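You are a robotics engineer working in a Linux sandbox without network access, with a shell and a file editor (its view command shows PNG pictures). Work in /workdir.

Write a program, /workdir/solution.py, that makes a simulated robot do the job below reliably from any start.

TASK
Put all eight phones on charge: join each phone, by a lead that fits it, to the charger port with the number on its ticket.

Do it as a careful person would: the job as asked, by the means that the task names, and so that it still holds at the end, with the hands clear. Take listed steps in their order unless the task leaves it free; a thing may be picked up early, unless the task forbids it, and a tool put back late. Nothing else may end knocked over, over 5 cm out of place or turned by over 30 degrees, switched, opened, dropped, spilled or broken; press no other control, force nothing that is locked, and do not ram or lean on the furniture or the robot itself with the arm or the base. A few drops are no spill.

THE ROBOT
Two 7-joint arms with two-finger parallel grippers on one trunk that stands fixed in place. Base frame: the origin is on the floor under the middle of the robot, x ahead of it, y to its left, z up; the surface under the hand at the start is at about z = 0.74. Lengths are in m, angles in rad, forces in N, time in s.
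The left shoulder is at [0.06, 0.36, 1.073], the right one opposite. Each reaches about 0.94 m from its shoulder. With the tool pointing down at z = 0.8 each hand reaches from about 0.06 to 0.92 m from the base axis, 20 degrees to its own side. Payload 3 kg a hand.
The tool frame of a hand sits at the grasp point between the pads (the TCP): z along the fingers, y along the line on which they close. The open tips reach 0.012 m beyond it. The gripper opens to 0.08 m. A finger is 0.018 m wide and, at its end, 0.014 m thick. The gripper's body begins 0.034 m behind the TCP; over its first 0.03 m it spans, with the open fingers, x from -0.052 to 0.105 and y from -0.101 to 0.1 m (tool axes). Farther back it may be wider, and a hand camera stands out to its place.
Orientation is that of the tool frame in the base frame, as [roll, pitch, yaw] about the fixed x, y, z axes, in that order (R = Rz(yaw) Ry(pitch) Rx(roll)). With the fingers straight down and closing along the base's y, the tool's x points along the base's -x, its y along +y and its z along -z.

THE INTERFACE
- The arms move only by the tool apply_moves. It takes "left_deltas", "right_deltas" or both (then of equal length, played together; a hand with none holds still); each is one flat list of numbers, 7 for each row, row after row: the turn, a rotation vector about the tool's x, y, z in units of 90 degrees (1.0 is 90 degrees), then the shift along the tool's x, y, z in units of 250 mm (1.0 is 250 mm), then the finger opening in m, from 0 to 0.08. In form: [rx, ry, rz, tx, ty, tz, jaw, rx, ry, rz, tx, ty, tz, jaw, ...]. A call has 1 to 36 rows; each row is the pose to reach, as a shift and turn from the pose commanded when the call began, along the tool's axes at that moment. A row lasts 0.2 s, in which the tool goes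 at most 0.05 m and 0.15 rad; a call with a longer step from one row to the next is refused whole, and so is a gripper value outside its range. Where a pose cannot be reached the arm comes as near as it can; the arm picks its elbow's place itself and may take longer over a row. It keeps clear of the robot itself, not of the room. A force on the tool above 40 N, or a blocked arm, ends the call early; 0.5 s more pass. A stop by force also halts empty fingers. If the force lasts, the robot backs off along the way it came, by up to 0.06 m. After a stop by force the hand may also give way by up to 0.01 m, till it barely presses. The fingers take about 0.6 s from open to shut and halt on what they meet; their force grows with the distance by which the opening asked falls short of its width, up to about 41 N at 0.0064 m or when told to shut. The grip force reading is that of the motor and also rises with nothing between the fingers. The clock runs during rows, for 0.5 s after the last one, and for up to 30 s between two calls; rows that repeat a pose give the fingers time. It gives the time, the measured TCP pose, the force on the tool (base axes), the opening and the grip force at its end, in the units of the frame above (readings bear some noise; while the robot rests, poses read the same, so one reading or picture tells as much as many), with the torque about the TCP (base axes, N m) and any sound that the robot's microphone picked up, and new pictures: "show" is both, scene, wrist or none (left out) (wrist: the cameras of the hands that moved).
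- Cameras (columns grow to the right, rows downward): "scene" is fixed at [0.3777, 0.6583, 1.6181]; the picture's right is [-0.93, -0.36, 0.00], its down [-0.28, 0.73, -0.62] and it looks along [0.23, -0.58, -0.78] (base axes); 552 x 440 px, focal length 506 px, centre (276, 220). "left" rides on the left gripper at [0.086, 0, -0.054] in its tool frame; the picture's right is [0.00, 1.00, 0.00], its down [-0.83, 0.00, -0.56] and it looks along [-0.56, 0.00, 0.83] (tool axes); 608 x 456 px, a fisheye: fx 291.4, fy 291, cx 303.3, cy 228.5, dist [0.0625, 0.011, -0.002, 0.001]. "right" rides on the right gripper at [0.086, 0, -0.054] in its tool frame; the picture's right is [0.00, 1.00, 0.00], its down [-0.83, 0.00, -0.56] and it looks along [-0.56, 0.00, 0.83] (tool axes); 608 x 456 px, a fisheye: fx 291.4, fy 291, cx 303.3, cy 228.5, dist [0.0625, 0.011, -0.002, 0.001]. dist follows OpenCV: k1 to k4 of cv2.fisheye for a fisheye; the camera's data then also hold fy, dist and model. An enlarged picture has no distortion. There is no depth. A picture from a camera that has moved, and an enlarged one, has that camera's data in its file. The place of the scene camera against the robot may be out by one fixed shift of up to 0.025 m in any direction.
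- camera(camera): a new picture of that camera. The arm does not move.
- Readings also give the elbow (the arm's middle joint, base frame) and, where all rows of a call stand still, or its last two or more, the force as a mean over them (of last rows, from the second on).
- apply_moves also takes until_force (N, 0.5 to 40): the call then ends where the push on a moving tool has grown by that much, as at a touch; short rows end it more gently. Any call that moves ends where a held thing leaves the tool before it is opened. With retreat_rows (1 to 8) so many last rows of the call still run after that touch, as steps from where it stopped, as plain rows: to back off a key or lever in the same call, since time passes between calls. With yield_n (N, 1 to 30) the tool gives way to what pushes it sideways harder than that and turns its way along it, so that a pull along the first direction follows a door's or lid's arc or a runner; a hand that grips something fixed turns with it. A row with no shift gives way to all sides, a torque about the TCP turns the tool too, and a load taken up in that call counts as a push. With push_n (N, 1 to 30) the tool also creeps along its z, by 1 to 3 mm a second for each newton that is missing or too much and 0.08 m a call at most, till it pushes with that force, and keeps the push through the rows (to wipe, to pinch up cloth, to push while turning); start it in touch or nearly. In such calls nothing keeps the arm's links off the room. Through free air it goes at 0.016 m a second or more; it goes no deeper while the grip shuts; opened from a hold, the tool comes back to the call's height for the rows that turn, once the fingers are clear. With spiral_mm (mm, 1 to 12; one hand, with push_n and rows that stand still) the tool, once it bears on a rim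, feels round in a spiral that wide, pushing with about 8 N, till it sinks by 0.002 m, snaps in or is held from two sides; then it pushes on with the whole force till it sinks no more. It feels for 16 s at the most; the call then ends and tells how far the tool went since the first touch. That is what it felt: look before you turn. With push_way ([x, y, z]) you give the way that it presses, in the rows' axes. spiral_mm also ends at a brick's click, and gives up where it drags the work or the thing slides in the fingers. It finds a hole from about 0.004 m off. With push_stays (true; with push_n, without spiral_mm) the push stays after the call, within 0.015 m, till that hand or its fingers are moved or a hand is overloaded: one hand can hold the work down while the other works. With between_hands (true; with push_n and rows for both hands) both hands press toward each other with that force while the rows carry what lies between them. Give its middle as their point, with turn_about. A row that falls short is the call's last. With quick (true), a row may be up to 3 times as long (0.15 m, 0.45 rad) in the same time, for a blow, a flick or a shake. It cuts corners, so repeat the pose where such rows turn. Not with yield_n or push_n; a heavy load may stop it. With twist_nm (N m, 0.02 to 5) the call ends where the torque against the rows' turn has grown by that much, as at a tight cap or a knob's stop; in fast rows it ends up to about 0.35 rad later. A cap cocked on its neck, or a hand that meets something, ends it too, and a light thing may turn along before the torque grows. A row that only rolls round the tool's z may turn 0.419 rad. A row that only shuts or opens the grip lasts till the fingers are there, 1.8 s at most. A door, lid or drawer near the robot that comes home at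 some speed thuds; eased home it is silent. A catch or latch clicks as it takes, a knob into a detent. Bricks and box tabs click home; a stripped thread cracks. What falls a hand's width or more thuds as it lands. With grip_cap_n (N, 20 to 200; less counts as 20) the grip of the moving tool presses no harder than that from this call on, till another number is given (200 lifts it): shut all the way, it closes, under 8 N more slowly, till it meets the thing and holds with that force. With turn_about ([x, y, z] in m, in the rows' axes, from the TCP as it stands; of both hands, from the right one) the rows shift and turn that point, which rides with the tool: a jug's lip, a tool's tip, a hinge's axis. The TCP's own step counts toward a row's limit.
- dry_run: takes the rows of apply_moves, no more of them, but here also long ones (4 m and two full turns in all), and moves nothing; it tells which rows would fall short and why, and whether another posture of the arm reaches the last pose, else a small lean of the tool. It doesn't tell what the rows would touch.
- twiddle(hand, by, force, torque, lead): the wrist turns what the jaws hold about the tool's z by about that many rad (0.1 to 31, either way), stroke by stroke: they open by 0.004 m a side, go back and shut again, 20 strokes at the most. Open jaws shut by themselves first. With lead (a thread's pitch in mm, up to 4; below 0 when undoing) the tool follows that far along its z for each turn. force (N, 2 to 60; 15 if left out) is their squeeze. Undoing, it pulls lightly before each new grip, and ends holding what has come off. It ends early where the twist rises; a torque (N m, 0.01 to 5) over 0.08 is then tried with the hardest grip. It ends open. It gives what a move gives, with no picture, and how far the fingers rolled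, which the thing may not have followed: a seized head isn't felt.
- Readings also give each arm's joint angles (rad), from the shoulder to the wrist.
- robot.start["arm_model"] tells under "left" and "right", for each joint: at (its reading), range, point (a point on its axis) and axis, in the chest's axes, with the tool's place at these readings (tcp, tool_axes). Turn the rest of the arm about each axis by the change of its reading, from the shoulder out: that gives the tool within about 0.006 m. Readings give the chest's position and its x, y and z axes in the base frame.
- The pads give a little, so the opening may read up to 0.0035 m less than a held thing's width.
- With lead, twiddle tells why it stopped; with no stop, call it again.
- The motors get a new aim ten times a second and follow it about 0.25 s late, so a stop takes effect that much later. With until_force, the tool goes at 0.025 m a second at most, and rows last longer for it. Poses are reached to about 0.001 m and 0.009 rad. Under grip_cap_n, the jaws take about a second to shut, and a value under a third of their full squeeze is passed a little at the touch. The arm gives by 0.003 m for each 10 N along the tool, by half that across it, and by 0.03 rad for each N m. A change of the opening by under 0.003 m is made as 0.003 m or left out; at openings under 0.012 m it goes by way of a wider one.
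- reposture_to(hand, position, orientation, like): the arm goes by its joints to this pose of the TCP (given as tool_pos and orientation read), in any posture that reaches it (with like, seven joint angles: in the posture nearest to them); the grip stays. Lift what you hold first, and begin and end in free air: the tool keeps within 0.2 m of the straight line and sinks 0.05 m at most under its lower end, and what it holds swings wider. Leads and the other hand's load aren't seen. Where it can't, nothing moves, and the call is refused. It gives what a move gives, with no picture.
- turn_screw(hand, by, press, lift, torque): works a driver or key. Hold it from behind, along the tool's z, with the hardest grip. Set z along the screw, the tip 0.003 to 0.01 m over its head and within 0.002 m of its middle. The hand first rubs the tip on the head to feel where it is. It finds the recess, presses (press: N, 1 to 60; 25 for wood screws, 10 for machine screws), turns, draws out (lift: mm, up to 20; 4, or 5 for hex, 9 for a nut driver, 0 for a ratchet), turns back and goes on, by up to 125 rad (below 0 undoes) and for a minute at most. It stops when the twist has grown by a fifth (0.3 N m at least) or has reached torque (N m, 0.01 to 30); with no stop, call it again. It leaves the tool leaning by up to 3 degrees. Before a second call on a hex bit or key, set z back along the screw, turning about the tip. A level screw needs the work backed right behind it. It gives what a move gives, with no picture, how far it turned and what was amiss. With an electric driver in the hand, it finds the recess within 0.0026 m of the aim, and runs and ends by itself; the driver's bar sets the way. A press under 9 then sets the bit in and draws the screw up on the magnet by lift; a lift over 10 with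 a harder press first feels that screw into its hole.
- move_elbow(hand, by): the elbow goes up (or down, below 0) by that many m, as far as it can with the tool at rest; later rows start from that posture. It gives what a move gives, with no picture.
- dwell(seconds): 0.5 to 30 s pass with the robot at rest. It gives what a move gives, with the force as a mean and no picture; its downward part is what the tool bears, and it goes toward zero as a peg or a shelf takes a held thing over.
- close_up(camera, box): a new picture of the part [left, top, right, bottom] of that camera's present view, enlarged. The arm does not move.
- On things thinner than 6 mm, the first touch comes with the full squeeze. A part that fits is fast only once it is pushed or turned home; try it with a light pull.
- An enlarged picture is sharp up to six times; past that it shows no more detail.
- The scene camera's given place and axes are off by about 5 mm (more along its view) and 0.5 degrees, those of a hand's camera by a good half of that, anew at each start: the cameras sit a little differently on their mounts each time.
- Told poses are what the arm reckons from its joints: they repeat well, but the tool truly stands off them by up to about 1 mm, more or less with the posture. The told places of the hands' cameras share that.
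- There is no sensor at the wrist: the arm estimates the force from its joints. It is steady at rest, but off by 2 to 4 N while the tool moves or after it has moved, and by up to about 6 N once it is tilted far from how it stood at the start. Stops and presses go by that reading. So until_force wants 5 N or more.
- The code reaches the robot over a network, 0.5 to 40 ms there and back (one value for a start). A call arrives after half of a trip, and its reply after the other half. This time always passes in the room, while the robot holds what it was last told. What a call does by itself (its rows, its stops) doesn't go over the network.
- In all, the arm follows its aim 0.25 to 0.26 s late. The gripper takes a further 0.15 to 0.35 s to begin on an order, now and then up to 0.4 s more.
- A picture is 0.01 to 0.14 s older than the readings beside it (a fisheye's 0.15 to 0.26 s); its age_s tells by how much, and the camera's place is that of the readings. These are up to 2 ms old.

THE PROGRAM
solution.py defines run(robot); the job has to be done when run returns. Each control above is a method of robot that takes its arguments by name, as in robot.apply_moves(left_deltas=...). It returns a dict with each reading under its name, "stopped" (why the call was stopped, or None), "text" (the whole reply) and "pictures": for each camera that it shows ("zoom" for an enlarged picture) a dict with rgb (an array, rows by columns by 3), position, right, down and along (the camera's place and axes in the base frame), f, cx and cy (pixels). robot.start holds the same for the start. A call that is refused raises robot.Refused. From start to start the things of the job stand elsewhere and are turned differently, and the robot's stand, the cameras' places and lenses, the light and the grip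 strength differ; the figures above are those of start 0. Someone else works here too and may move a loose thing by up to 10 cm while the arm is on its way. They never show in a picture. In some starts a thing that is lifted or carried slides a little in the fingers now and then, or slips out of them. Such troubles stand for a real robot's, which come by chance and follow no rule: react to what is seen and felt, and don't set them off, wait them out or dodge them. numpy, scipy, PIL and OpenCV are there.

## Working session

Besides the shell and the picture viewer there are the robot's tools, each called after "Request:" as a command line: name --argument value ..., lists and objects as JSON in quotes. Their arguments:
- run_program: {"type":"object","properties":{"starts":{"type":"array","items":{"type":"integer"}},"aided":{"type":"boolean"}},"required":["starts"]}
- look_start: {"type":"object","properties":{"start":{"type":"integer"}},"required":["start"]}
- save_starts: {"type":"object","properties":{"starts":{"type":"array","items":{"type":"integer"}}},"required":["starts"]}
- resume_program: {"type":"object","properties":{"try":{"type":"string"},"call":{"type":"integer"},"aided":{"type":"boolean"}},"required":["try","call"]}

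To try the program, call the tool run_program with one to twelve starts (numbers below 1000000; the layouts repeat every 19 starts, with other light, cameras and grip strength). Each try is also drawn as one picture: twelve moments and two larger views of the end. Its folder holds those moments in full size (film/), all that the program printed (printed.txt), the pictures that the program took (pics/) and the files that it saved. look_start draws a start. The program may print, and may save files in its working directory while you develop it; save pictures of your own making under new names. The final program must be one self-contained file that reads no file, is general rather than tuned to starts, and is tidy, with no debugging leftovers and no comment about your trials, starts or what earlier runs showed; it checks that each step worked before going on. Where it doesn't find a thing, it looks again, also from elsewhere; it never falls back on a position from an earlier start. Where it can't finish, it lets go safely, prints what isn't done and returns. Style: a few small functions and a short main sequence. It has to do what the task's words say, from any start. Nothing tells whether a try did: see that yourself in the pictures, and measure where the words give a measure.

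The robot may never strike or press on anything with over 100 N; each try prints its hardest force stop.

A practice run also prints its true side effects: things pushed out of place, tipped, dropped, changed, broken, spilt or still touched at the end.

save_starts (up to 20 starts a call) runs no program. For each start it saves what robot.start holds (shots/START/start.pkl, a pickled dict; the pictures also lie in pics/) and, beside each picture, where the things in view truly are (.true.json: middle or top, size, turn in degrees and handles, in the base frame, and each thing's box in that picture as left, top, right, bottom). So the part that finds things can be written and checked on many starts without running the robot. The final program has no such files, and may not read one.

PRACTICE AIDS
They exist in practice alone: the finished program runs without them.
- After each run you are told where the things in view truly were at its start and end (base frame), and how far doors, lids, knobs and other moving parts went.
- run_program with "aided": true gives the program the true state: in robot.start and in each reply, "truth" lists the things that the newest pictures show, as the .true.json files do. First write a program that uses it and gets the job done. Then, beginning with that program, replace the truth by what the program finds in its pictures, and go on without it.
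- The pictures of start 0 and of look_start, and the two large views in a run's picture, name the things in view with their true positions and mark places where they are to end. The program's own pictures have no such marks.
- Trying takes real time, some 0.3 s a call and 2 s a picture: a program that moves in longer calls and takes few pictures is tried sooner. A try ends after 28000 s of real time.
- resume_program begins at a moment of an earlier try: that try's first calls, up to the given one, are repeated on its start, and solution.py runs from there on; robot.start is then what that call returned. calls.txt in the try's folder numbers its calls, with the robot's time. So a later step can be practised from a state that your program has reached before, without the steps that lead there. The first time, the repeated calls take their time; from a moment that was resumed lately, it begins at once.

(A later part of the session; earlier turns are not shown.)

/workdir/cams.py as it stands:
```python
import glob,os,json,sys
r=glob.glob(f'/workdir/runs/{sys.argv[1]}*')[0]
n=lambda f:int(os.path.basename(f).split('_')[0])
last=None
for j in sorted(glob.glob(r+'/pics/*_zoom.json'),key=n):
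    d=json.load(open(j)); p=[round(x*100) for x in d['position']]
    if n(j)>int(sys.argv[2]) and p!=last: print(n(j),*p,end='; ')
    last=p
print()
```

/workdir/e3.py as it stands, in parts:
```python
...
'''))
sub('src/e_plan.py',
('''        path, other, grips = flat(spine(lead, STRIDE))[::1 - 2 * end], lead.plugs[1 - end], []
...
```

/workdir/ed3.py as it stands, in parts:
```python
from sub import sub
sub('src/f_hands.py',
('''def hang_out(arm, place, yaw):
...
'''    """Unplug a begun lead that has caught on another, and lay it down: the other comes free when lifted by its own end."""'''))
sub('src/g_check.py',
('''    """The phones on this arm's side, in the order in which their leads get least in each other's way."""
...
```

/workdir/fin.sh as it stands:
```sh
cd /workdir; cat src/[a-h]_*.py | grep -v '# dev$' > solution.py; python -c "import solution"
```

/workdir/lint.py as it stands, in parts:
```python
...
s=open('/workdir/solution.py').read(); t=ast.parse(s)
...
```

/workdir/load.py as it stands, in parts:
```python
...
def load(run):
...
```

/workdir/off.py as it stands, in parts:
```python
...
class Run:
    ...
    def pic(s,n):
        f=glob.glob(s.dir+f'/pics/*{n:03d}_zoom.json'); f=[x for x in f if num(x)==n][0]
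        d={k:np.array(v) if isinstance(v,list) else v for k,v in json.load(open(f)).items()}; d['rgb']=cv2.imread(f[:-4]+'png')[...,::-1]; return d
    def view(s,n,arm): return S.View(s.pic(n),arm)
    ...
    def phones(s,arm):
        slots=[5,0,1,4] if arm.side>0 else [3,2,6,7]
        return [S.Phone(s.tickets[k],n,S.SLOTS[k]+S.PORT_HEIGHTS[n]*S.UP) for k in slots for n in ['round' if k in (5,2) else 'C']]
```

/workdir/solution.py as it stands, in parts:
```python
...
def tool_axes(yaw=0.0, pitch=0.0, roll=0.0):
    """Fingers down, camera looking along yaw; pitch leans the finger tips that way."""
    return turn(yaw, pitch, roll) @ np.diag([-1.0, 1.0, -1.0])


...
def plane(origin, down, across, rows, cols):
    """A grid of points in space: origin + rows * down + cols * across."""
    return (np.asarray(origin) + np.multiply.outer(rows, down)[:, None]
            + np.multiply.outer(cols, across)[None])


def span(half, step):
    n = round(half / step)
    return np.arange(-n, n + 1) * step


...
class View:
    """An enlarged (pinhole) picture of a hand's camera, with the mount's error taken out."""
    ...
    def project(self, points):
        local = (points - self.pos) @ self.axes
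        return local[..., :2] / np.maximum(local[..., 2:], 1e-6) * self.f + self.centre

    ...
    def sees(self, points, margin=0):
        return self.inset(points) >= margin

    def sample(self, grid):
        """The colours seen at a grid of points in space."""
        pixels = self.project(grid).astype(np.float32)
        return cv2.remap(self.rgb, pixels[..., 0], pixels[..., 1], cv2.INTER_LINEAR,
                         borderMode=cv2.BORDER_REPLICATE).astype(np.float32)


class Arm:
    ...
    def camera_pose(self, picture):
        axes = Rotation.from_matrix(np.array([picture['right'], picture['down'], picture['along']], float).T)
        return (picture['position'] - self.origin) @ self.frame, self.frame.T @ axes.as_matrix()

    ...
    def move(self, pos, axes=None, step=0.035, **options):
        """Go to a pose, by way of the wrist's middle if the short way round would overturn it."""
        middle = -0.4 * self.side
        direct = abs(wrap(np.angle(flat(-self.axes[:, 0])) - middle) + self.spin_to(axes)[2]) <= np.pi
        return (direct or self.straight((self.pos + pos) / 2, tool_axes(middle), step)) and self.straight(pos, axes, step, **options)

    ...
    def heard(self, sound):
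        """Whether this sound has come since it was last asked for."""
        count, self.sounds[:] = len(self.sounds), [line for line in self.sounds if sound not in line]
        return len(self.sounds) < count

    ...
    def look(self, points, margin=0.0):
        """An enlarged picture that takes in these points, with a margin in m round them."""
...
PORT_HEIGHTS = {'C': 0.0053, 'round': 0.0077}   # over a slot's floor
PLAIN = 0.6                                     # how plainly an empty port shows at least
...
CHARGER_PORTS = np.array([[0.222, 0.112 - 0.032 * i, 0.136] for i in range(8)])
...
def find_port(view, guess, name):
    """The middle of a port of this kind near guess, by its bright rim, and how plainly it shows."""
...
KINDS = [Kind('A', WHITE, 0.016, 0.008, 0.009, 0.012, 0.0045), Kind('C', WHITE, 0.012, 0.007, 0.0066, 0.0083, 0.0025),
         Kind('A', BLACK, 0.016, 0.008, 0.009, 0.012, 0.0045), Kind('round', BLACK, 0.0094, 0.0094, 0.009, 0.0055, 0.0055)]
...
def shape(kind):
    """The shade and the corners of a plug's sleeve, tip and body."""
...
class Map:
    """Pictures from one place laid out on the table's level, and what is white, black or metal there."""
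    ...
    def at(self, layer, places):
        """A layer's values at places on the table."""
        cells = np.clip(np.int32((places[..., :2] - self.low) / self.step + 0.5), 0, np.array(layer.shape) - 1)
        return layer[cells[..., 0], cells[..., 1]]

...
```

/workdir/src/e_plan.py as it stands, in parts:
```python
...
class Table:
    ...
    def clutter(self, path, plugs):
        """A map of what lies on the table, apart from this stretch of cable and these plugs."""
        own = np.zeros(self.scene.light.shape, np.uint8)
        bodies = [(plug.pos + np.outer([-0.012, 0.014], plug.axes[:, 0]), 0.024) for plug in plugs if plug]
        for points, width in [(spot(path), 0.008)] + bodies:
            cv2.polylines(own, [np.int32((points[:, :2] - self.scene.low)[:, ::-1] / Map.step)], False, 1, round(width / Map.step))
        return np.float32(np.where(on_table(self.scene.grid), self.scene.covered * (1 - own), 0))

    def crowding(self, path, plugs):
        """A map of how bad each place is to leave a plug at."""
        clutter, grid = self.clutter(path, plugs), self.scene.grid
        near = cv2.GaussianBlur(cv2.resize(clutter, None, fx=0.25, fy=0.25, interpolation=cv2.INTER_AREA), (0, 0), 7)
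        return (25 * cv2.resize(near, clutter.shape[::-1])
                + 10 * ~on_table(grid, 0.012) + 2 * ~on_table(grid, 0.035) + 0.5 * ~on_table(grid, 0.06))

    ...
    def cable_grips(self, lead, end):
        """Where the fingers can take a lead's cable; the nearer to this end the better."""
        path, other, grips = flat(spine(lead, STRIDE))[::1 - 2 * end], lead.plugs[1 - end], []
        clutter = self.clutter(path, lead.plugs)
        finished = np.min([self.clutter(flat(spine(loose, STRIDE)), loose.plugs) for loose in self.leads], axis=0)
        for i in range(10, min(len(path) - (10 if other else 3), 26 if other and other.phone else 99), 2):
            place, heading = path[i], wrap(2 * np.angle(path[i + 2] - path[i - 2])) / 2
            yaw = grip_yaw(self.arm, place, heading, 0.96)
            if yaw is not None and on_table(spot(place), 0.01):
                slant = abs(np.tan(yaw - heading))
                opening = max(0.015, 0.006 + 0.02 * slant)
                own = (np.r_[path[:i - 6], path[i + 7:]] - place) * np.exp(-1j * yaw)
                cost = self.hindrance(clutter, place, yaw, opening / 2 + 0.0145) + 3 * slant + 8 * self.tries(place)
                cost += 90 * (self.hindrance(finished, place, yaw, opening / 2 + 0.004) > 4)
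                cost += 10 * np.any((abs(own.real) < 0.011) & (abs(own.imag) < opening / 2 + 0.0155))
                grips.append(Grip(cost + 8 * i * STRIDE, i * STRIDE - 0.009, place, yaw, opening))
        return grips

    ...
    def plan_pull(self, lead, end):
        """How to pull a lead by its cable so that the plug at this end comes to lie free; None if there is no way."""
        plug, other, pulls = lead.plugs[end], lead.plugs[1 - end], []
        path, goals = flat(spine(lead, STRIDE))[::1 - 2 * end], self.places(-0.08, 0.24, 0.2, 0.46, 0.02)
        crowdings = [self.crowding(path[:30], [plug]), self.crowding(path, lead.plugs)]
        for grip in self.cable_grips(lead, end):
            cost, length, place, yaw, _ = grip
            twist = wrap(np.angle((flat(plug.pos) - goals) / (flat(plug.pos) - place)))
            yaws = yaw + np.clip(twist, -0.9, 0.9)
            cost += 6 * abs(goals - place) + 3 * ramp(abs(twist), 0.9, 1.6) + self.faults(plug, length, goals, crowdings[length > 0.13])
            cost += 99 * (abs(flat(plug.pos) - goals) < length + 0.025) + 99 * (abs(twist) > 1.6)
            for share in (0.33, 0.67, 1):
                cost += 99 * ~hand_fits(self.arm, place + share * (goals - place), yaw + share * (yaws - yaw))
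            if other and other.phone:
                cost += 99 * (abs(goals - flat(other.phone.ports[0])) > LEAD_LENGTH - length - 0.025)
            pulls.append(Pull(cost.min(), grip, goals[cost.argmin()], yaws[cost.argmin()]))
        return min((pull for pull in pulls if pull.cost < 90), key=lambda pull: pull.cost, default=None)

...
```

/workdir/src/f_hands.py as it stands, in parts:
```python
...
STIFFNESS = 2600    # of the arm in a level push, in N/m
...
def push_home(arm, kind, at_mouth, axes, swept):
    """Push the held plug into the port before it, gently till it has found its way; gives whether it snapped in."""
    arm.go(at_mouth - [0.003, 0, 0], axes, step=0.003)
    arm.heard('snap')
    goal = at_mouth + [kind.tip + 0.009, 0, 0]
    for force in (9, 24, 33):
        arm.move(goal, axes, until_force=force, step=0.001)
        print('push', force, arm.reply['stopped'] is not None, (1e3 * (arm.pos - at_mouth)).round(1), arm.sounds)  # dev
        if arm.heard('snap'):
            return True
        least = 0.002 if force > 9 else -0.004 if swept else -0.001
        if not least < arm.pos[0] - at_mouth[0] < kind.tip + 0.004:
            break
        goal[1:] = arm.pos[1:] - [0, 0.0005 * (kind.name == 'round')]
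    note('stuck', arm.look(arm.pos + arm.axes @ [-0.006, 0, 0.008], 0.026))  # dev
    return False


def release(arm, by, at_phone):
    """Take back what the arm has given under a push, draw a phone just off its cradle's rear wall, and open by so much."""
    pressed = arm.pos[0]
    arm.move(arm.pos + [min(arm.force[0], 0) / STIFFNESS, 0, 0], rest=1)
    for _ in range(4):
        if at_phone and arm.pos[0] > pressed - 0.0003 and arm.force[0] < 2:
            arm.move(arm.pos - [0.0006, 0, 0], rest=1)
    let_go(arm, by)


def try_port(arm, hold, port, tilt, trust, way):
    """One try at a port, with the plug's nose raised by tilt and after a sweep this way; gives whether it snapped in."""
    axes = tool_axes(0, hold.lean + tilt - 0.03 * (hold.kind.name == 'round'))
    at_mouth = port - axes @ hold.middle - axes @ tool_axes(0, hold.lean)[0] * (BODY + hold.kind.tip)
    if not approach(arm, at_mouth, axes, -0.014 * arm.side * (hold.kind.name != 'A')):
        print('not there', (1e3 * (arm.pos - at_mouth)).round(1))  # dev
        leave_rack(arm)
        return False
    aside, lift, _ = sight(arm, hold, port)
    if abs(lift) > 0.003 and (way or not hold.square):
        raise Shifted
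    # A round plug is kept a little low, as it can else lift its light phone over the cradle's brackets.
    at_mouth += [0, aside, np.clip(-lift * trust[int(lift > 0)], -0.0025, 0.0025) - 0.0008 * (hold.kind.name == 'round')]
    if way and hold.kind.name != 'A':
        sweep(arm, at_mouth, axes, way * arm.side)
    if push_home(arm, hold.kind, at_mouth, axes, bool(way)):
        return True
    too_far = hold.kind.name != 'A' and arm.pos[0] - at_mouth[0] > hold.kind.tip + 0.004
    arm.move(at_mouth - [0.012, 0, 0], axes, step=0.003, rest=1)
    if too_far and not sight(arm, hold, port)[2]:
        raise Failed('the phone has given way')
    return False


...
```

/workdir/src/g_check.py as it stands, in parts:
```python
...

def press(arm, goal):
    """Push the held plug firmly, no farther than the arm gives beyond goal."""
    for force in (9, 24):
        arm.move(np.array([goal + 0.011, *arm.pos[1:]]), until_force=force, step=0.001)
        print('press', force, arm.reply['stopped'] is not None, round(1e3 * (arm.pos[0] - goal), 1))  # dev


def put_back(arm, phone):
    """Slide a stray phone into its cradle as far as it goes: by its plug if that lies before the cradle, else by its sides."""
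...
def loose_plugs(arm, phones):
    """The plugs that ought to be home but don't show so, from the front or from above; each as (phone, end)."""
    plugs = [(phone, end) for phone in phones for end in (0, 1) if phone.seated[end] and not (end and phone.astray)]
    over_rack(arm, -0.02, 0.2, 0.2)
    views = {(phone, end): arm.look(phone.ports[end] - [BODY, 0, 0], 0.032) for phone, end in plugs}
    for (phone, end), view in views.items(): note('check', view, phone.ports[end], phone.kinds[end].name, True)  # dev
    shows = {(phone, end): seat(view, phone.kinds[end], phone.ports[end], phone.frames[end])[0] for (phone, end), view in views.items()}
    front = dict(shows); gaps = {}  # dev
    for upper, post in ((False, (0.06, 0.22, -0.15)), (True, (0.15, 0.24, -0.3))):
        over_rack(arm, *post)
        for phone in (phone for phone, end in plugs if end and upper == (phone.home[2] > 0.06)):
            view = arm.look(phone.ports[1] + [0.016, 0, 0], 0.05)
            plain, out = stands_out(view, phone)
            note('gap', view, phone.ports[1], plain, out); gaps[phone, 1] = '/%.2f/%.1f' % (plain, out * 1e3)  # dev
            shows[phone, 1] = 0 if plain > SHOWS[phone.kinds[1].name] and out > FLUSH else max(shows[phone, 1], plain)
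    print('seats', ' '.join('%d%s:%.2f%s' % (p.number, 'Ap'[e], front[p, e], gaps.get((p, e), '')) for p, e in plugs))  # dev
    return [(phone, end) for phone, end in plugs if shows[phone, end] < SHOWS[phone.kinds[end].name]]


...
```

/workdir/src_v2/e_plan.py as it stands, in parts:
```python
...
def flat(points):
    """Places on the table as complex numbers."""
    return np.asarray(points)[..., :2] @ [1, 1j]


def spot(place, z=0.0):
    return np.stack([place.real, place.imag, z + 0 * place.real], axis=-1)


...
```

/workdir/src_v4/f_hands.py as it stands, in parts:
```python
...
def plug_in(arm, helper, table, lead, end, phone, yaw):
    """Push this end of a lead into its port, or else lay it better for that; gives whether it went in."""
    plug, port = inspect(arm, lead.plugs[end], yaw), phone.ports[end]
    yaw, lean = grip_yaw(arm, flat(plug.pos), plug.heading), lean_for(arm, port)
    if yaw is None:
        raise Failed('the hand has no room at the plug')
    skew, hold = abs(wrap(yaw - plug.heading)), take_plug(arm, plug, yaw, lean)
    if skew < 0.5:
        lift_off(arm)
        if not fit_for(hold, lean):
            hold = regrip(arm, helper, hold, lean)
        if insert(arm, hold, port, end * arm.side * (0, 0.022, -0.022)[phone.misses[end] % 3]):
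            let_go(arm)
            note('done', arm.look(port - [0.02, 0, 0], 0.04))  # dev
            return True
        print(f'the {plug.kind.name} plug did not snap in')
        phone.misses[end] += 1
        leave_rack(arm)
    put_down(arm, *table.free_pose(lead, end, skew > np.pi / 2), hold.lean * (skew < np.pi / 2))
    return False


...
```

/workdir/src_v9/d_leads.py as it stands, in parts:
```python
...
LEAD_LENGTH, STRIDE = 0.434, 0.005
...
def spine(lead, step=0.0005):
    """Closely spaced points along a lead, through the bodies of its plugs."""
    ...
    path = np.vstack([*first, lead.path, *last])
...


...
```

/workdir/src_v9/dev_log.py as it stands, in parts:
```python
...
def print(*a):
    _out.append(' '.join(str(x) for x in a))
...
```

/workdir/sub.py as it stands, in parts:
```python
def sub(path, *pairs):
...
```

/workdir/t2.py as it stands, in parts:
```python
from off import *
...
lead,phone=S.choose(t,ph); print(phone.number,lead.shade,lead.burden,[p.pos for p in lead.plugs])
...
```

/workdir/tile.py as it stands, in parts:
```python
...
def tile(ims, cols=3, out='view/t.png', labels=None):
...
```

```bash
cd /workdir; for d in runs/09[01]_*; do echo $d $(stat -c %y $d/solution.py | cut -c12-19) $(ls -lt --time-style=full-iso $d/pics | awk 'NR==2{a=$7} END{print substr($7,1,8), substr(a,1,8)}') $(tail -1 $d/calls.txt); done; ls -l --time-style=full-iso solution_09*.py; nproc; free -g | head -2; grep -n "PORT_HEIGHTS =" src/*.py; grep -n "LEAD_LENGTH =\|LEAD_LENGTH," src/d_leads.py | head -2
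cp -r src src_v10
cat > ed1.py <<'E'
from sub import sub
sub('src/e_plan.py',
('''    def crowding(self, path, plugs):''',
'''    def finished(self):
        """A map of what belongs to none of the loose leads, such as the slack of those that are plugged in."""
        return np.min([self.clutter(flat(spine(lead, STRIDE)), lead.plugs) for lead in self.leads], axis=0)

    def crowding(self, path, plugs):'''),
('''        clutter = self.clutter(path, lead.plugs)
        finished = np.min([self.clutter(flat(spine(loose, STRIDE)), loose.plugs) for loose in self.leads], axis=0)
''','''        clutter, finished = self.clutter(path, lead.plugs), self.finished()
'''),
('''        for grip in self.cable_grips(lead, end):
            cost, length''','''        slack = cv2.blur(self.finished(), (round(0.02 / Map.step),) * 2) > 0.09     # the fingers would drag it along
        for grip in self.cable_grips(lead, end):
            cost, length'''),
('''            if other and other.phone:
                cost += 99''','''            cost += 25 * self.scene.at(slack, spot(place + np.outer(np.linspace(0.04, 1, 25), goals - place))).any(0)
            if other and other.phone:
                cost += 99'''))
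sub('src/f_hands.py',
('''def release(arm, by, at_phone):''',
'''def follows(first, second, port, name):
    """Whether the top of the phone at a port has moved along with the camera from one view to the next."""
    top = plane(port + [0.016, 0, PORT_HEIGHTS[name]], [1, 0, 0], [0, 1, 0], span(0.014, 0.0005), span(0.012, 0.0005))
    stayed, moved = (np.mean(abs(second.sample(top + shift) - first.sample(top))) for shift in (0, second.pos - first.pos))
    return moved < 0.5 * stayed


def draw_back(arm, kind, port, at_mouth, axes):
    """Draw the held plug away from a port; gives whether it has jammed there and drags the phone along."""
    entered, views = kind.name != 'A' and arm.pos[0] > at_mouth[0] + 0.001, []
    for gap in (0.005, 0.012):
        arm.move(at_mouth - [gap, 0, 0], axes, step=0.003, rest=2)
        views += [arm.look(port + [0.012, 0, 0], 0.03)] if entered else []
    return entered and follows(*views, port, kind.name)


def ease_in(arm, kind, at_mouth, axes):
    """Slide a phone back by its jammed plug, let the plug straighten itself in the port, and press it home."""
    arm.move(at_mouth + [kind.tip, 0, 0], axes, until_force=9, step=0.002)
    for _ in range(2):
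        relax(arm)
        arm.grip(arm.width + 0.004)
        arm.grip(0)
        press(arm, at_mouth[0] + kind.tip - 0.002)
        if arm.heard('snap'):
            break


def press(arm, goal):
    """Push the held plug firmly, no farther than the arm gives beyond goal."""
    for force in (9, 24):
        arm.move(np.array([goal + 0.011, *arm.pos[1:]]), until_force=force, step=0.001)
        print('press', force, arm.reply['stopped'] is not None, round(1e3 * (arm.pos[0] - goal), 1))  # dev


def relax(arm):
    """Take back what the arm has given under a push."""
    arm.move(arm.pos + [min(arm.force[0], 0) / STIFFNESS, 0, 0], rest=1)


def release(arm, by, at_phone):'''),
('''    """Take back what the arm has given under a push, draw a phone just off its cradle's rear wall, and open by so much."""
    pressed = arm.pos[0]
    arm.move(arm.pos + [min(arm.force[0], 0) / STIFFNESS, 0, 0], rest=1)
''','''    """End a push, draw a phone just off its cradle's rear wall, and open the fingers by so much."""
    pressed = arm.pos[0]
    relax(arm)
'''),
('''gives whether it snapped in."""
    axes = tool_axes(0, hold.lean + tilt''','''gives whether it went in."""
    axes = tool_axes(0, hold.lean + tilt'''),
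('''    arm.move(at_mouth - [0.012, 0, 0], axes, step=0.003, rest=1)
    if too_far''','''    if draw_back(arm, hold.kind, port, at_mouth, axes):
        ease_in(arm, hold.kind, at_mouth, axes)
        return True
    if too_far'''))
sub('src/g_check.py',
('''def press(arm, goal):
    """Push the held plug firmly, no farther than the arm gives beyond goal."""
    for force in (9, 24):
        arm.move(np.array([goal + 0.011, *arm.pos[1:]]), until_force=force, step=0.001)
        print('press', force, arm.reply['stopped'] is not None, round(1e3 * (arm.pos[0] - goal), 1))  # dev


''',''),
('''    front = dict(shows)''','''    shows.update({(phone, 0): 0 for phone, end in plugs if not end and find_port(views[phone, 0], phone.ports[0], 'A')[1] > PLAIN})
    front = dict(shows)'''))
E
python ed1.py && sh fin.sh && python lint.py; python t2.py | sed -n 5,8p
cat > t3.py <<'E'
from off import *
r=Run('091_start69'); R=r.arms[1]
ph=[p for p in r.phones(R) if p.number==6][0]; port=ph.ports[1]
def d(first,second,name='round'):
    top = S.plane(port + [0.016, 0, S.PORT_HEIGHTS[name]], [1, 0, 0], [0, 1, 0], S.span(0.014, 0.0005), S.span(0.012, 0.0005))
    print(first.sees(top).mean(),second.pos-first.pos,[np.mean(abs(second.sample(top + shift) - first.sample(top))) for shift in (0, second.pos - first.pos)])
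V={n:r.view(n,R) for n in (684,692,703,712)}
d(V[684],V[692]); d(V[703],V[712]); d(V[692],V[703])
# empty-port score on seated charger plugs
import itertools
for name in ('091_start65','091_start66','091_start68','091_start70','091_start69','090_start59','090_start60','090_start63'):
    r=Run(name); out=[]
    for n in r.nums:
        p=r.pic(n)
        arm=r.arms[int(((p['position']-r.arms[0].origin)@r.arms[0].frame)[1]<0)]
        v=S.View(p,arm)
        if abs(v.pos[2]-0.24)<0.015 and v.pos[0]<-0.08 and abs(abs(v.pos[1])-0.088)<0.005:
            c=np.array(v.rgb.shape[1::-1])/2
            k=np.argmin(np.linalg.norm(v.project(S.CHARGER_PORTS-[S.BODY,0,0])-c,axis=1))
            if np.linalg.norm(v.project(S.CHARGER_PORTS[k]-[S.BODY,0,0])-c)<60: out.append(round(float(S.find_port(v,S.CHARGER_PORTS[k],'A')[1]),2))
    print(name,out)
E
python t3.py
```

```text
runs/090_start59 08:05:22 00:00:00 00:00:00 803 1173.6 s apply_moves
runs/090_start60 08:05:22 00:00:00 00:00:00 712 1010.4 s apply_moves
runs/090_start61 08:05:22 00:00:00 00:00:00 1060 1557.1 s apply_moves
runs/090_start62 08:05:22 00:00:00 00:00:00 905 1339.0 s apply_moves
runs/090_start63 08:05:22 00:00:00 00:00:00 697 967.0 s apply_moves
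runs/090_start64 08:05:22 00:00:00 00:00:00 713 1033.5 s apply_moves
runs/091_start65 09:07:24 00:00:00 00:00:00 755 1101.8 s apply_moves
runs/091_start66 09:07:38 00:00:00 00:00:00 764 1099.6 s apply_moves
runs/091_start67 09:07:24 00:00:00 00:00:00 910 1301.7 s apply_moves
runs/091_start68 09:07:24 00:00:00 00:00:00 874 1265.0 s apply_moves
runs/091_start69 09:07:37 00:00:00 00:00:00 1084 1585.6 s apply_moves
runs/091_start70 09:07:23 00:00:00 00:00:00 781 1155.2 s apply_moves
-rw-r--r-- 1 agent agent 87176 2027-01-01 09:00:59.085866016 +0000 solution_090.py
-rw-r--r-- 1 agent agent 88168 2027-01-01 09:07:06.588158637 +0000 solution_091.py
2
               total        used        free      shared  buff/cache   available
Mem:               3           0           3           0           0           3
src/b_rack.py:7:PORT_HEIGHTS = {'C': 0.0053, 'round': 0.0077}   # over a slot's floor
4:LEAD_LENGTH, STRIDE = 0.434, 0.005
undefined set() lines 1706 longest 144
6 1 0.0 [array([ 0.239, -0.226,  0.004]), array([ 0.168, -0.235,  0.005])]
yaw None False
Pull(cost=np.float64(21.68622034820344), grip=Grip(cost=np.float64(14.79635841369629), length=0.28099999999999997, place=np.complex128(-0.020215160807843316-0.23460586820127838j), yaw=np.float64(-0.9840703918397522), opening=0.015), goal=np.complex128(-0.08-0.4599999999999999j), yaw=np.float64(-0.38489742836877605))
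9.7 (0.011-0.21j) 1.05 0.035 0.0
0.9473684210526315 [ 0.002 -0.     0.005] [np.float32(21.173767), np.float32(73.96969)]
1.0 [-0.002 -0.001 -0.001] [np.float32(35.956676), np.float32(53.43776)]
0.8342284282133906 [-0.006  0.    -0.011] [np.float32(62.372955), np.float32(73.95966)]
091_start65 [0.17, 0.28, 0.26, 0.27, 0.19, 0.27, 0.28, 0.16, 0.28, 0.26]
091_start66 [0.14, 0.27, 0.25, 0.27, 0.27, 0.26, 0.28, 0.16, 0.22, 0.26, 0.14, 0.26, 0.26, 0.27]
091_start68 [0.2, 0.27, 0.26, 0.27, 0.28, 0.28, 0.28, 0.28, 0.29, 0.11, 0.23, 0.26, 0.29, 0.13, 0.24, 0.26, 0.2, 0.27, 0.25, 0.28]
091_start70 [0.19, 0.28, 0.25, 0.26, 0.27, 0.19, 0.26, 0.28, 0.2, 0.26, 0.25, 0.26]
091_start69 [0.21, 0.27, 0.26, 0.26, 0.29, 0.27, 0.18, 0.23, 0.29, 0.16, 0.22, 0.28, 0.18, 0.24, 0.29, 0.16, 0.24, 0.29, 0.2, 0.25, 0.2, 0.26, 0.26, 0.27]
090_start59 [0.22, 0.27, 0.25, 0.29, 0.3, 0.28, 0.3, 0.28, 0.3, 0.19, 0.23, 0.27, 0.2, 0.27, 0.26, 0.29]
090_start60 [0.19, 0.19, 0.25, 0.25, 0.26, 0.19, 0.24, 0.24, 0.25, 0.29, 0.16, 0.22, 0.26, 0.18, 0.25, 0.24, 0.28]
090_start63 [0.18, 0.23, 0.23, 0.24, 0.26, 0.17, 0.21, 0.24, 0.27, 0.18, 0.22, 0.25, 0.17, 0.23, 0.23, 0.25]
```

```bash
cd /workdir; python - <<'E'
from sub import sub
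sub('src/f_hands.py',('return moved < 0.5 * stayed','return moved + 5 < 0.7 * stayed'))
E
sh fin.sh && python lint.py && cp solution.py solution_092.py && python - <<'E'
import numpy as np, types, solution as S
from off import Run
r=Run('091_start69'); R=r.arms[1]
port=[p for p in r.phones(R) if p.number==6][0].ports[1]
a,b=r.view(684,R),r.view(692,R)
c=r.view(703,R); d=r.view(703,R); d.pos=d.pos-[0.007,0,0]
print(S.follows(a,b,port,'round'),S.follows(c,d,port,'round'))
class Fake:
    pos=np.array([0.01,0,0.03]); force=np.zeros(3); width=0.009
    def move(s,p,axes=None,**o): s.pos=np.array(p,float); return True
    def grip(s,o): pass
    def heard(s,x): return False
    def look(s,p,m): s.n=getattr(s,'n',0)+1; return (c,d)[s.n%2==0]
f=Fake(); print(S.draw_back(f,S.KINDS[3],port,np.array([0,0,0.03]),np.eye(3))); S.ease_in(f,S.KINDS[3],np.array([0,0,0.03]),np.eye(3)); print(S.draw_back(f,S.KINDS[0],port,np.array([0,0,0.03]),np.eye(3)))
E
diff solution_091.py solution.py | grep -c '^[<>]'
```

```text
undefined set() lines 1706 longest 144
False True
True
False
65
```

Request:
run_program --starts '[71,72,73,74]'

```text
start 71: the program ran to its end; ended at 1093 s after 771 calls; force stops 0; side effects: none; picture: runs/092_start71/film.png
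truly, at the start (base frame, m): short white lead middle [0.6, 0.245, 0.742]; white usb a plug middle [0.76, 0.254, 0.744], turned -97.0 degrees; white usb c plug middle [0.69, 0.231, 0.743], turned -97.0 degrees; short white lead middle [0.532, -0.378, 0.742]; white usb a plug middle [0.689, -0.349, 0.744], turned -85.0 degrees; white usb c plug middle [0.626, -0.387, 0.743], turned -85.0 degrees; short black lead middle [0.556, 0.39, 0.742]; black usb a plug middle [0.713, 0.359, 0.744], turned -106.0 degrees; black round plug middle [0.641, 0.346, 0.745], turned -106.0 degrees; short white lead middle [0.531, -0.419, 0.742]; white usb a plug middle [0.69, -0.399, 0.744], turned -97.0 degrees; white usb c plug middle [0.62, -0.423, 0.743], turned -97.0 degrees; short white lead middle [0.542, 0.335, 0.742]; white usb a plug middle [0.693, 0.282, 0.744], turned -114.0 degrees; white usb c plug middle [0.619, 0.28, 0.743], turned -114.0 degrees; short black lead middle [0.462, -0.311, 0.741]
truly, at the end (base frame, m): short white lead middle [0.566, 0.035, 0.794]; white usb a plug middle [0.735, -0.027, 0.876], turned -92.0 degrees; white usb c plug middle [0.511, 0.057, 0.769], turned -90.0 degrees; short white lead middle [0.578, -0.177, 0.827]; white usb a plug middle [0.735, -0.091, 0.876], turned -90.0 degrees; white usb c plug middle [0.611, -0.207, 0.819], turned -90.0 degrees; short black lead middle [0.619, 0.047, 0.809]; black usb a plug middle [0.735, 0.005, 0.876], turned -90.0 degrees; black round plug middle [0.613, -0.031, 0.822], turned -90.0 degrees; short white lead middle [0.589, -0.228, 0.793]; white usb a plug middle [0.735, -0.155, 0.876], turned -89.0 degrees; white usb c plug middle [0.588, -0.277, 0.783], turned 6.0 degrees; short white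 lead middle [0.569, 0.046, 0.796]; white usb a plug middle [0.735, 0.037, 0.876], turned -91.0 degrees; white usb c plug middle [0.511, -0.031, 0.769], turned -90.0 degrees; short black lead middle [0.573, -0.165, 0.799]
Ticket 2: the A plug is in.
Ticket 2: the round plug is in.
Ticket 3: the A plug is in.
Ticket 3: the C plug is in.
Ticket 1: the A plug is in.
Ticket 1: the C plug is in.
Ticket 4: the A plug is in.
Ticket 4: the C plug is in.
Ticket 8: the A plug is in.
Ticket 8: the C plug is in.
Ticket 7: the A plug is in.
Ticket 7: the C plug is in.
Ticket 6: the A plug is in.
Ticket 6: the round plug is in.
Ticket 5: the A plug is in.
Ticket 5: the C plug is in.
Not back in their cradles: tickets [7].
Not seen with both plugs home: tickets [8].

start 72: the program ran to its end; ended at 1196 s after 813 calls; force stops 0; side effects: none; picture: runs/092_start72/film.png
truly, at the start (base frame, m): short white lead middle [0.609, 0.307, 0.742]; white usb a plug middle [0.769, 0.309, 0.744], turned -94.0 degrees; white usb c plug middle [0.701, 0.282, 0.743], turned -94.0 degrees; short white lead middle [0.62, -0.316, 0.742]; white usb a plug middle [0.77, -0.26, 0.744], turned -74.0 degrees; white usb c plug middle [0.715, -0.309, 0.743], turned -75.0 degrees; short black lead middle [0.675, 0.43, 0.742]; black usb a plug middle [0.833, 0.411, 0.744], turned -102.0 degrees; black round plug middle [0.763, 0.393, 0.745], turned -102.0 degrees; short white lead middle [0.681, -0.299, 0.743]; white usb a plug middle [0.832, -0.337, 0.744], turned -105.0 degrees; white usb c plug middle [0.76, -0.351, 0.743], turned -105.0 degrees; short white lead middle [0.573, 0.36, 0.742]; white usb a plug middle [0.732, 0.356, 0.744], turned -96.0 degrees;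 white usb c plug middle [0.663, 0.331, 0.743], turned -96.0 degrees; short black lead middle [0.492, -0.215, 0.741]
truly, at the end (base frame, m): short white lead middle [0.617, 0.096, 0.797]; white usb a plug middle [0.785, 0.087, 0.876], turned -90.0 degrees; white usb c plug middle [0.561, 0.019, 0.769], turned -90.0 degrees; short white lead middle [0.638, -0.129, 0.823]; white usb a plug middle [0.785, -0.041, 0.876], turned -90.0 degrees; white usb c plug middle [0.661, -0.157, 0.819], turned -90.0 degrees; short black lead middle [0.631, 0.069, 0.808]; black usb a plug middle [0.785, 0.055, 0.876], turned -88.0 degrees; black round plug middle [0.663, 0.019, 0.822], turned 51.0 degrees; short white lead middle [0.627, -0.108, 0.806]; white usb a plug middle [0.785, -0.105, 0.876], turned -89.0 degrees; white usb c plug middle [0.661, -0.069, 0.819], turned -90.0 degrees; short white lead middle [0.613, 0.085, 0.796]; white usb a plug middle [0.785, 0.024, 0.876], turned -93.0 degrees; white usb c plug middle [0.561, 0.107, 0.77], turned -90.0 degrees; short black lead middle [0.612, -0.115, 0.801]
Ticket 2: the A plug is in.
Ticket 2: the round plug is in.
Ticket 3: the A plug is in.
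Ticket 3: the C plug is in.
Ticket 1: the A plug is in.
Ticket 1: the C plug is in.
Ticket 4: the A plug is in.
Ticket 4: the C plug is in.
Ticket 8: the A plug is in.
Ticket 8: the C plug is in.
Ticket 7: the A plug is in.
Ticket 7: the C plug is in.
Ticket 6: the A plug is in.
Ticket 6: the round plug is in.
Ticket 8: the phone has left its cradle.
Ticket 5: the A plug is in.
Ticket 5: the C plug is in.
All eight phones are on charge.

start 73: the program ran to its end; ended at 1133 s after 834 calls; force stops 0; side effects: none; picture: runs/092_start73/film.png
truly, at the start (base frame, m): short white lead middle [0.493, 0.206, 0.742]; white usb a plug middle [0.648, 0.21, 0.744], turned -93.0 degrees; white usb c plug middle [0.589, 0.184, 0.743], turned -95.0 degrees; short white lead middle [0.524, -0.391, 0.743]; white usb a plug middle [0.677, -0.417, 0.744], turned -98.0 degrees; white usb c plug middle [0.616, -0.426, 0.743], turned -108.0 degrees; short black lead middle [0.408, 0.317, 0.742]; black usb a plug middle [0.568, 0.324, 0.744], turned -93.0 degrees; black round plug middle [0.502, 0.294, 0.745], turned -93.0 degrees; short white lead middle [0.448, -0.479, 0.742]; white usb a plug middle [0.607, -0.475, 0.744], turned -94.0 degrees; white usb c plug middle [0.539, -0.503, 0.743], turned -94.0 degrees; short white lead middle [0.448, 0.248, 0.743]; white usb a plug middle [0.608, 0.287, 0.744], turned -81.0 degrees; white usb c plug middle [0.533, 0.247, 0.744], turned -69.0 degrees; short black lead middle [0.544, -0.337, 0.742]
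truly, at the end (base frame, m): short white lead middle [0.519, -0.004, 0.795]; white usb a plug middle [0.685, -0.013, 0.876], turned -91.0 degrees; white usb c plug middle [0.461, -0.081, 0.769], turned -90.0 degrees; short white lead middle [0.545, -0.231, 0.812]; white usb a plug middle [0.685, -0.14, 0.876], turned -92.0 degrees; white usb c plug middle [0.561, -0.257, 0.819], turned -90.0 degrees; short black lead middle [0.546, -0.005, 0.807]; black usb a plug middle [0.685, -0.045, 0.876], turned -90.0 degrees; black round plug middle [0.563, -0.081, 0.822], turned 100.0 degrees; short white lead middle [0.518, -0.248, 0.799]; white usb a plug middle [0.685, -0.237, 0.876], turned -90.0 degrees; white usb c plug middle [0.461, -0.257, 0.769], turned 89.0 degrees; short white lead middle [0.518, -0.014, 0.794]; white usb a plug middle [0.685, -0.077, 0.876], turned -91.0 degrees; white usb c plug middle [0.461, 0.007, 0.769], turned -90.0 degrees; short black lead middle [0.522, -0.23, 0.803]
Ticket 2: the A plug is in.
Ticket 2: the round plug is in.
Ticket 3: the A plug is in.
Ticket 3: the C plug is in.
Ticket 1: the A plug is in.
Ticket 1: the C plug is in.
Ticket 4: the A plug is in.
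Ticket 4: the C plug is in.
Ticket 8: the A plug is in.
Ticket 8: the C plug is in.
Ticket 7: the A plug is in.
Ticket 7: the C plug is in.
Ticket 5: the A plug is in.
Ticket 5: the C plug is in.
Ticket 7: the C plug does not show as home.
Ticket 7: the C plug does not show as home.
Ticket 6: the A plug is in.
Ticket 6: the round plug is in.
All eight phones are on charge.

start 74: the program ran to its end; ended at 1006 s after 690 calls; force stops 1, the hardest at 40 N; side effects: none; picture: runs/092_start74/film.png
truly, at the start (base frame, m): short white lead middle [0.545, 0.275, 0.742]; white usb a plug middle [0.699, 0.315, 0.744], turned -81.0 degrees; white usb c plug middle [0.639, 0.272, 0.743], turned -81.0 degrees; short white lead middle [0.459, -0.278, 0.742]; white usb a plug middle [0.616, -0.308, 0.744], turned -106.0 degrees; white usb c plug middle [0.544, -0.321, 0.743], turned -106.0 degrees; short black lead middle [0.507, 0.438, 0.742]; black usb a plug middle [0.659, 0.391, 0.744], turned -112.0 degrees; black round plug middle [0.587, 0.386, 0.745], turned -112.0 degrees; short white lead middle [0.49, -0.354, 0.744]; white usb a plug middle [0.65, -0.354, 0.744], turned -107.0 degrees; white usb c plug middle [0.577, -0.365, 0.743], turned -107.0 degrees; short white lead middle [0.412, 0.374, 0.742]; white usb a plug middle [0.568, 0.342, 0.744], turned -106.0 degrees; white usb c plug middle [0.495, 0.33, 0.743], turned -106.0 degrees; short black lead middle [0.431, -0.232, 0.743]
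truly, at the end (base frame, m): short white lead middle [0.52, 0.099, 0.796]; white usb a plug middle [0.685, 0.087, 0.876], turned -91.0 degrees; white usb c plug middle [0.461, 0.019, 0.769], turned -90.0 degrees; short white lead middle [0.537, -0.133, 0.821]; white usb a plug middle [0.685, -0.041, 0.876], turned -90.0 degrees; white usb c plug middle [0.561, -0.156, 0.819], turned -90.0 degrees; short black lead middle [0.556, 0.093, 0.811]; black usb a plug middle [0.685, 0.055, 0.876], turned -91.0 degrees; black round plug middle [0.563, 0.019, 0.822], turned -90.0 degrees; short white lead middle [0.521, -0.192, 0.785]; white usb a plug middle [0.685, -0.137, 0.876], turned -89.0 degrees; white usb c plug middle [0.461, -0.157, 0.769], turned -90.0 degrees; short white lead middle [0.518, 0.084, 0.796]; white usb a plug middle [0.685, 0.023, 0.876], turned -91.0 degrees; white usb c plug middle [0.461, 0.107, 0.77], turned -90.0 degrees; short black lead middle [0.512, -0.126, 0.799]
Ticket 2: the A plug is in.
Ticket 2: the round plug is in.
Ticket 3: the A plug is in.
Ticket 3: the C plug is in.
Ticket 1: the A plug is in.
Ticket 1: the C plug is in.
Ticket 4: the A plug is in.
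Ticket 4: the C plug is in.
Ticket 8: the A plug is in.
Ticket 8: the C plug is in.
Ticket 7: the A plug is in.
Ticket 7: the C plug is in.
Ticket 6: the A plug is in.
Ticket 6: the round plug is in.
Ticket 5: the A plug is in.
Ticket 5: the C plug is in.
All eight phones are on charge.
```

```bash
cd /workdir; python cams.py 092_start71 480; for s in 71 72 73 74; do ls runs/092_start$s/pics | grep png | sort -n | tail -1; done
```

```text
483 57 -41 121; 490 60 -47 85; 492 61 -39 85; 505 62 -16 94; 514 57 -41 121; 522 55 -39 85; 524 63 -39 85; 536 50 -12 88; 548 57 -41 121; 573 40 -39 85; 575 42 -31 85; 588 62 -12 94; 597 57 -41 121; 605 60 -55 85; 607 56 -49 85; 621 57 -41 121; 628 57 -36 85; 630 64 -38 85; 643 40 -12 84; 654 57 -41 121; 656 61 -16 108; 658 49 -16 105; 660 41 -16 98; 666 51 -16 103; 671 57 -41 121; 692 61 -16 108; 694 48 -16 105; 696 41 -16 98; 702 51 -16 103; 707 57 -41 121; 713 69 -49 85; 715 63 -44 85; 728 62 -9 94; 737 57 -41 121; 739 61 -16 108; 741 48 -16 105; 743 41 -16 98; 750 51 -16 103; 756 57 -41 121; 762 53 -37 85; 764 61 -35 85; 776 50 -21 88; 788 61 -16 108; 790 48 -16 105; 792 41 -16 98; 800 51 -17 103; 804 61 -16 106; 810 61 1 108; 812 48 1 105; 814 41 1 98; 823 51 1 103; 826 61 1 106; 
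827_zoom.png
870_zoom.png
890_zoom.png
743_zoom.png
```

```bash
cd /workdir; cmp solution.py runs/092_start71/solution.py && echo same; timeout 40 python - <<'E'
import glob,json,os,cv2,numpy as np
from tile import tile
ims,labs=[],[]
for run in ['092_start71','092_start72','092_start73','092_start74','091_start65','091_start66','091_start68','091_start70']:
    js=sorted(glob.glob(f'runs/{run}/pics/*_zoom.json'),key=lambda f:int(os.path.basename(f).split('_')[0]))[-45:]
    v=[(f,json.load(open(f))['position']) for f in js]
    v=[(f,p) for f,p in v if 1.072<p[2]<1.09]
    l=v[-1]; r=[x for x in v if x[1][1]<l[1][1]-0.1][-1]
    for f,_ in (l,r):
        i=cv2.imread(f[:-4]+'png')[::-1,::-1]; ims.append(cv2.resize(i,(440,440),interpolation=cv2.INTER_AREA)); labs.append(run[-2:])
tile(ims,4,labels=labs)
E
```

```text
same
```

View /workdir/view/t.png

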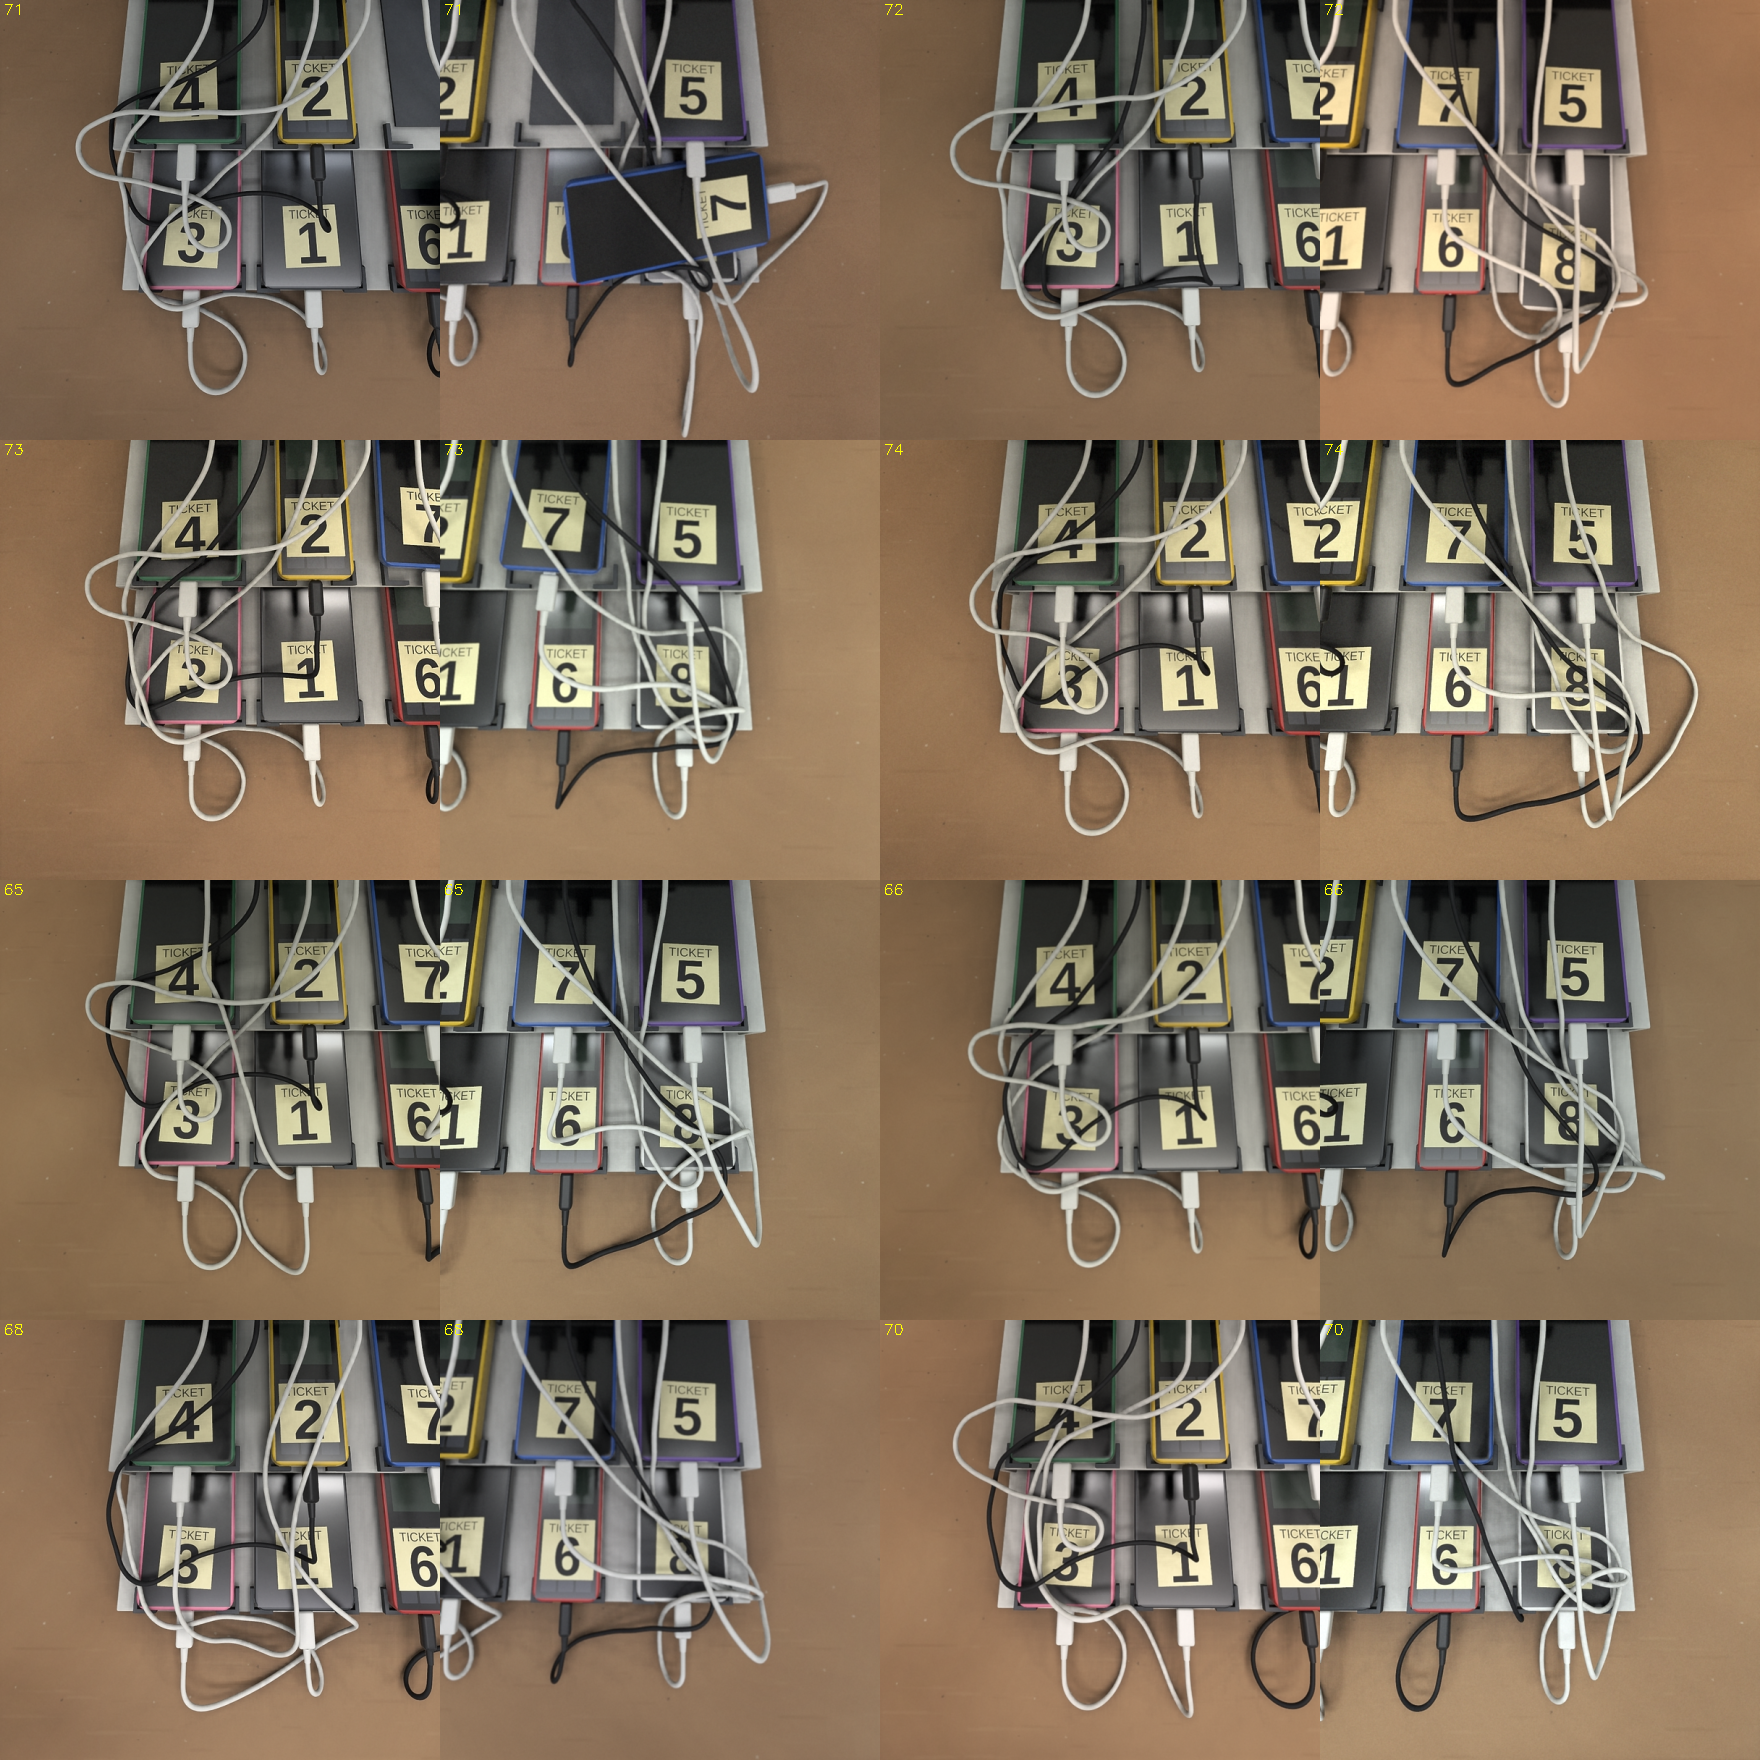

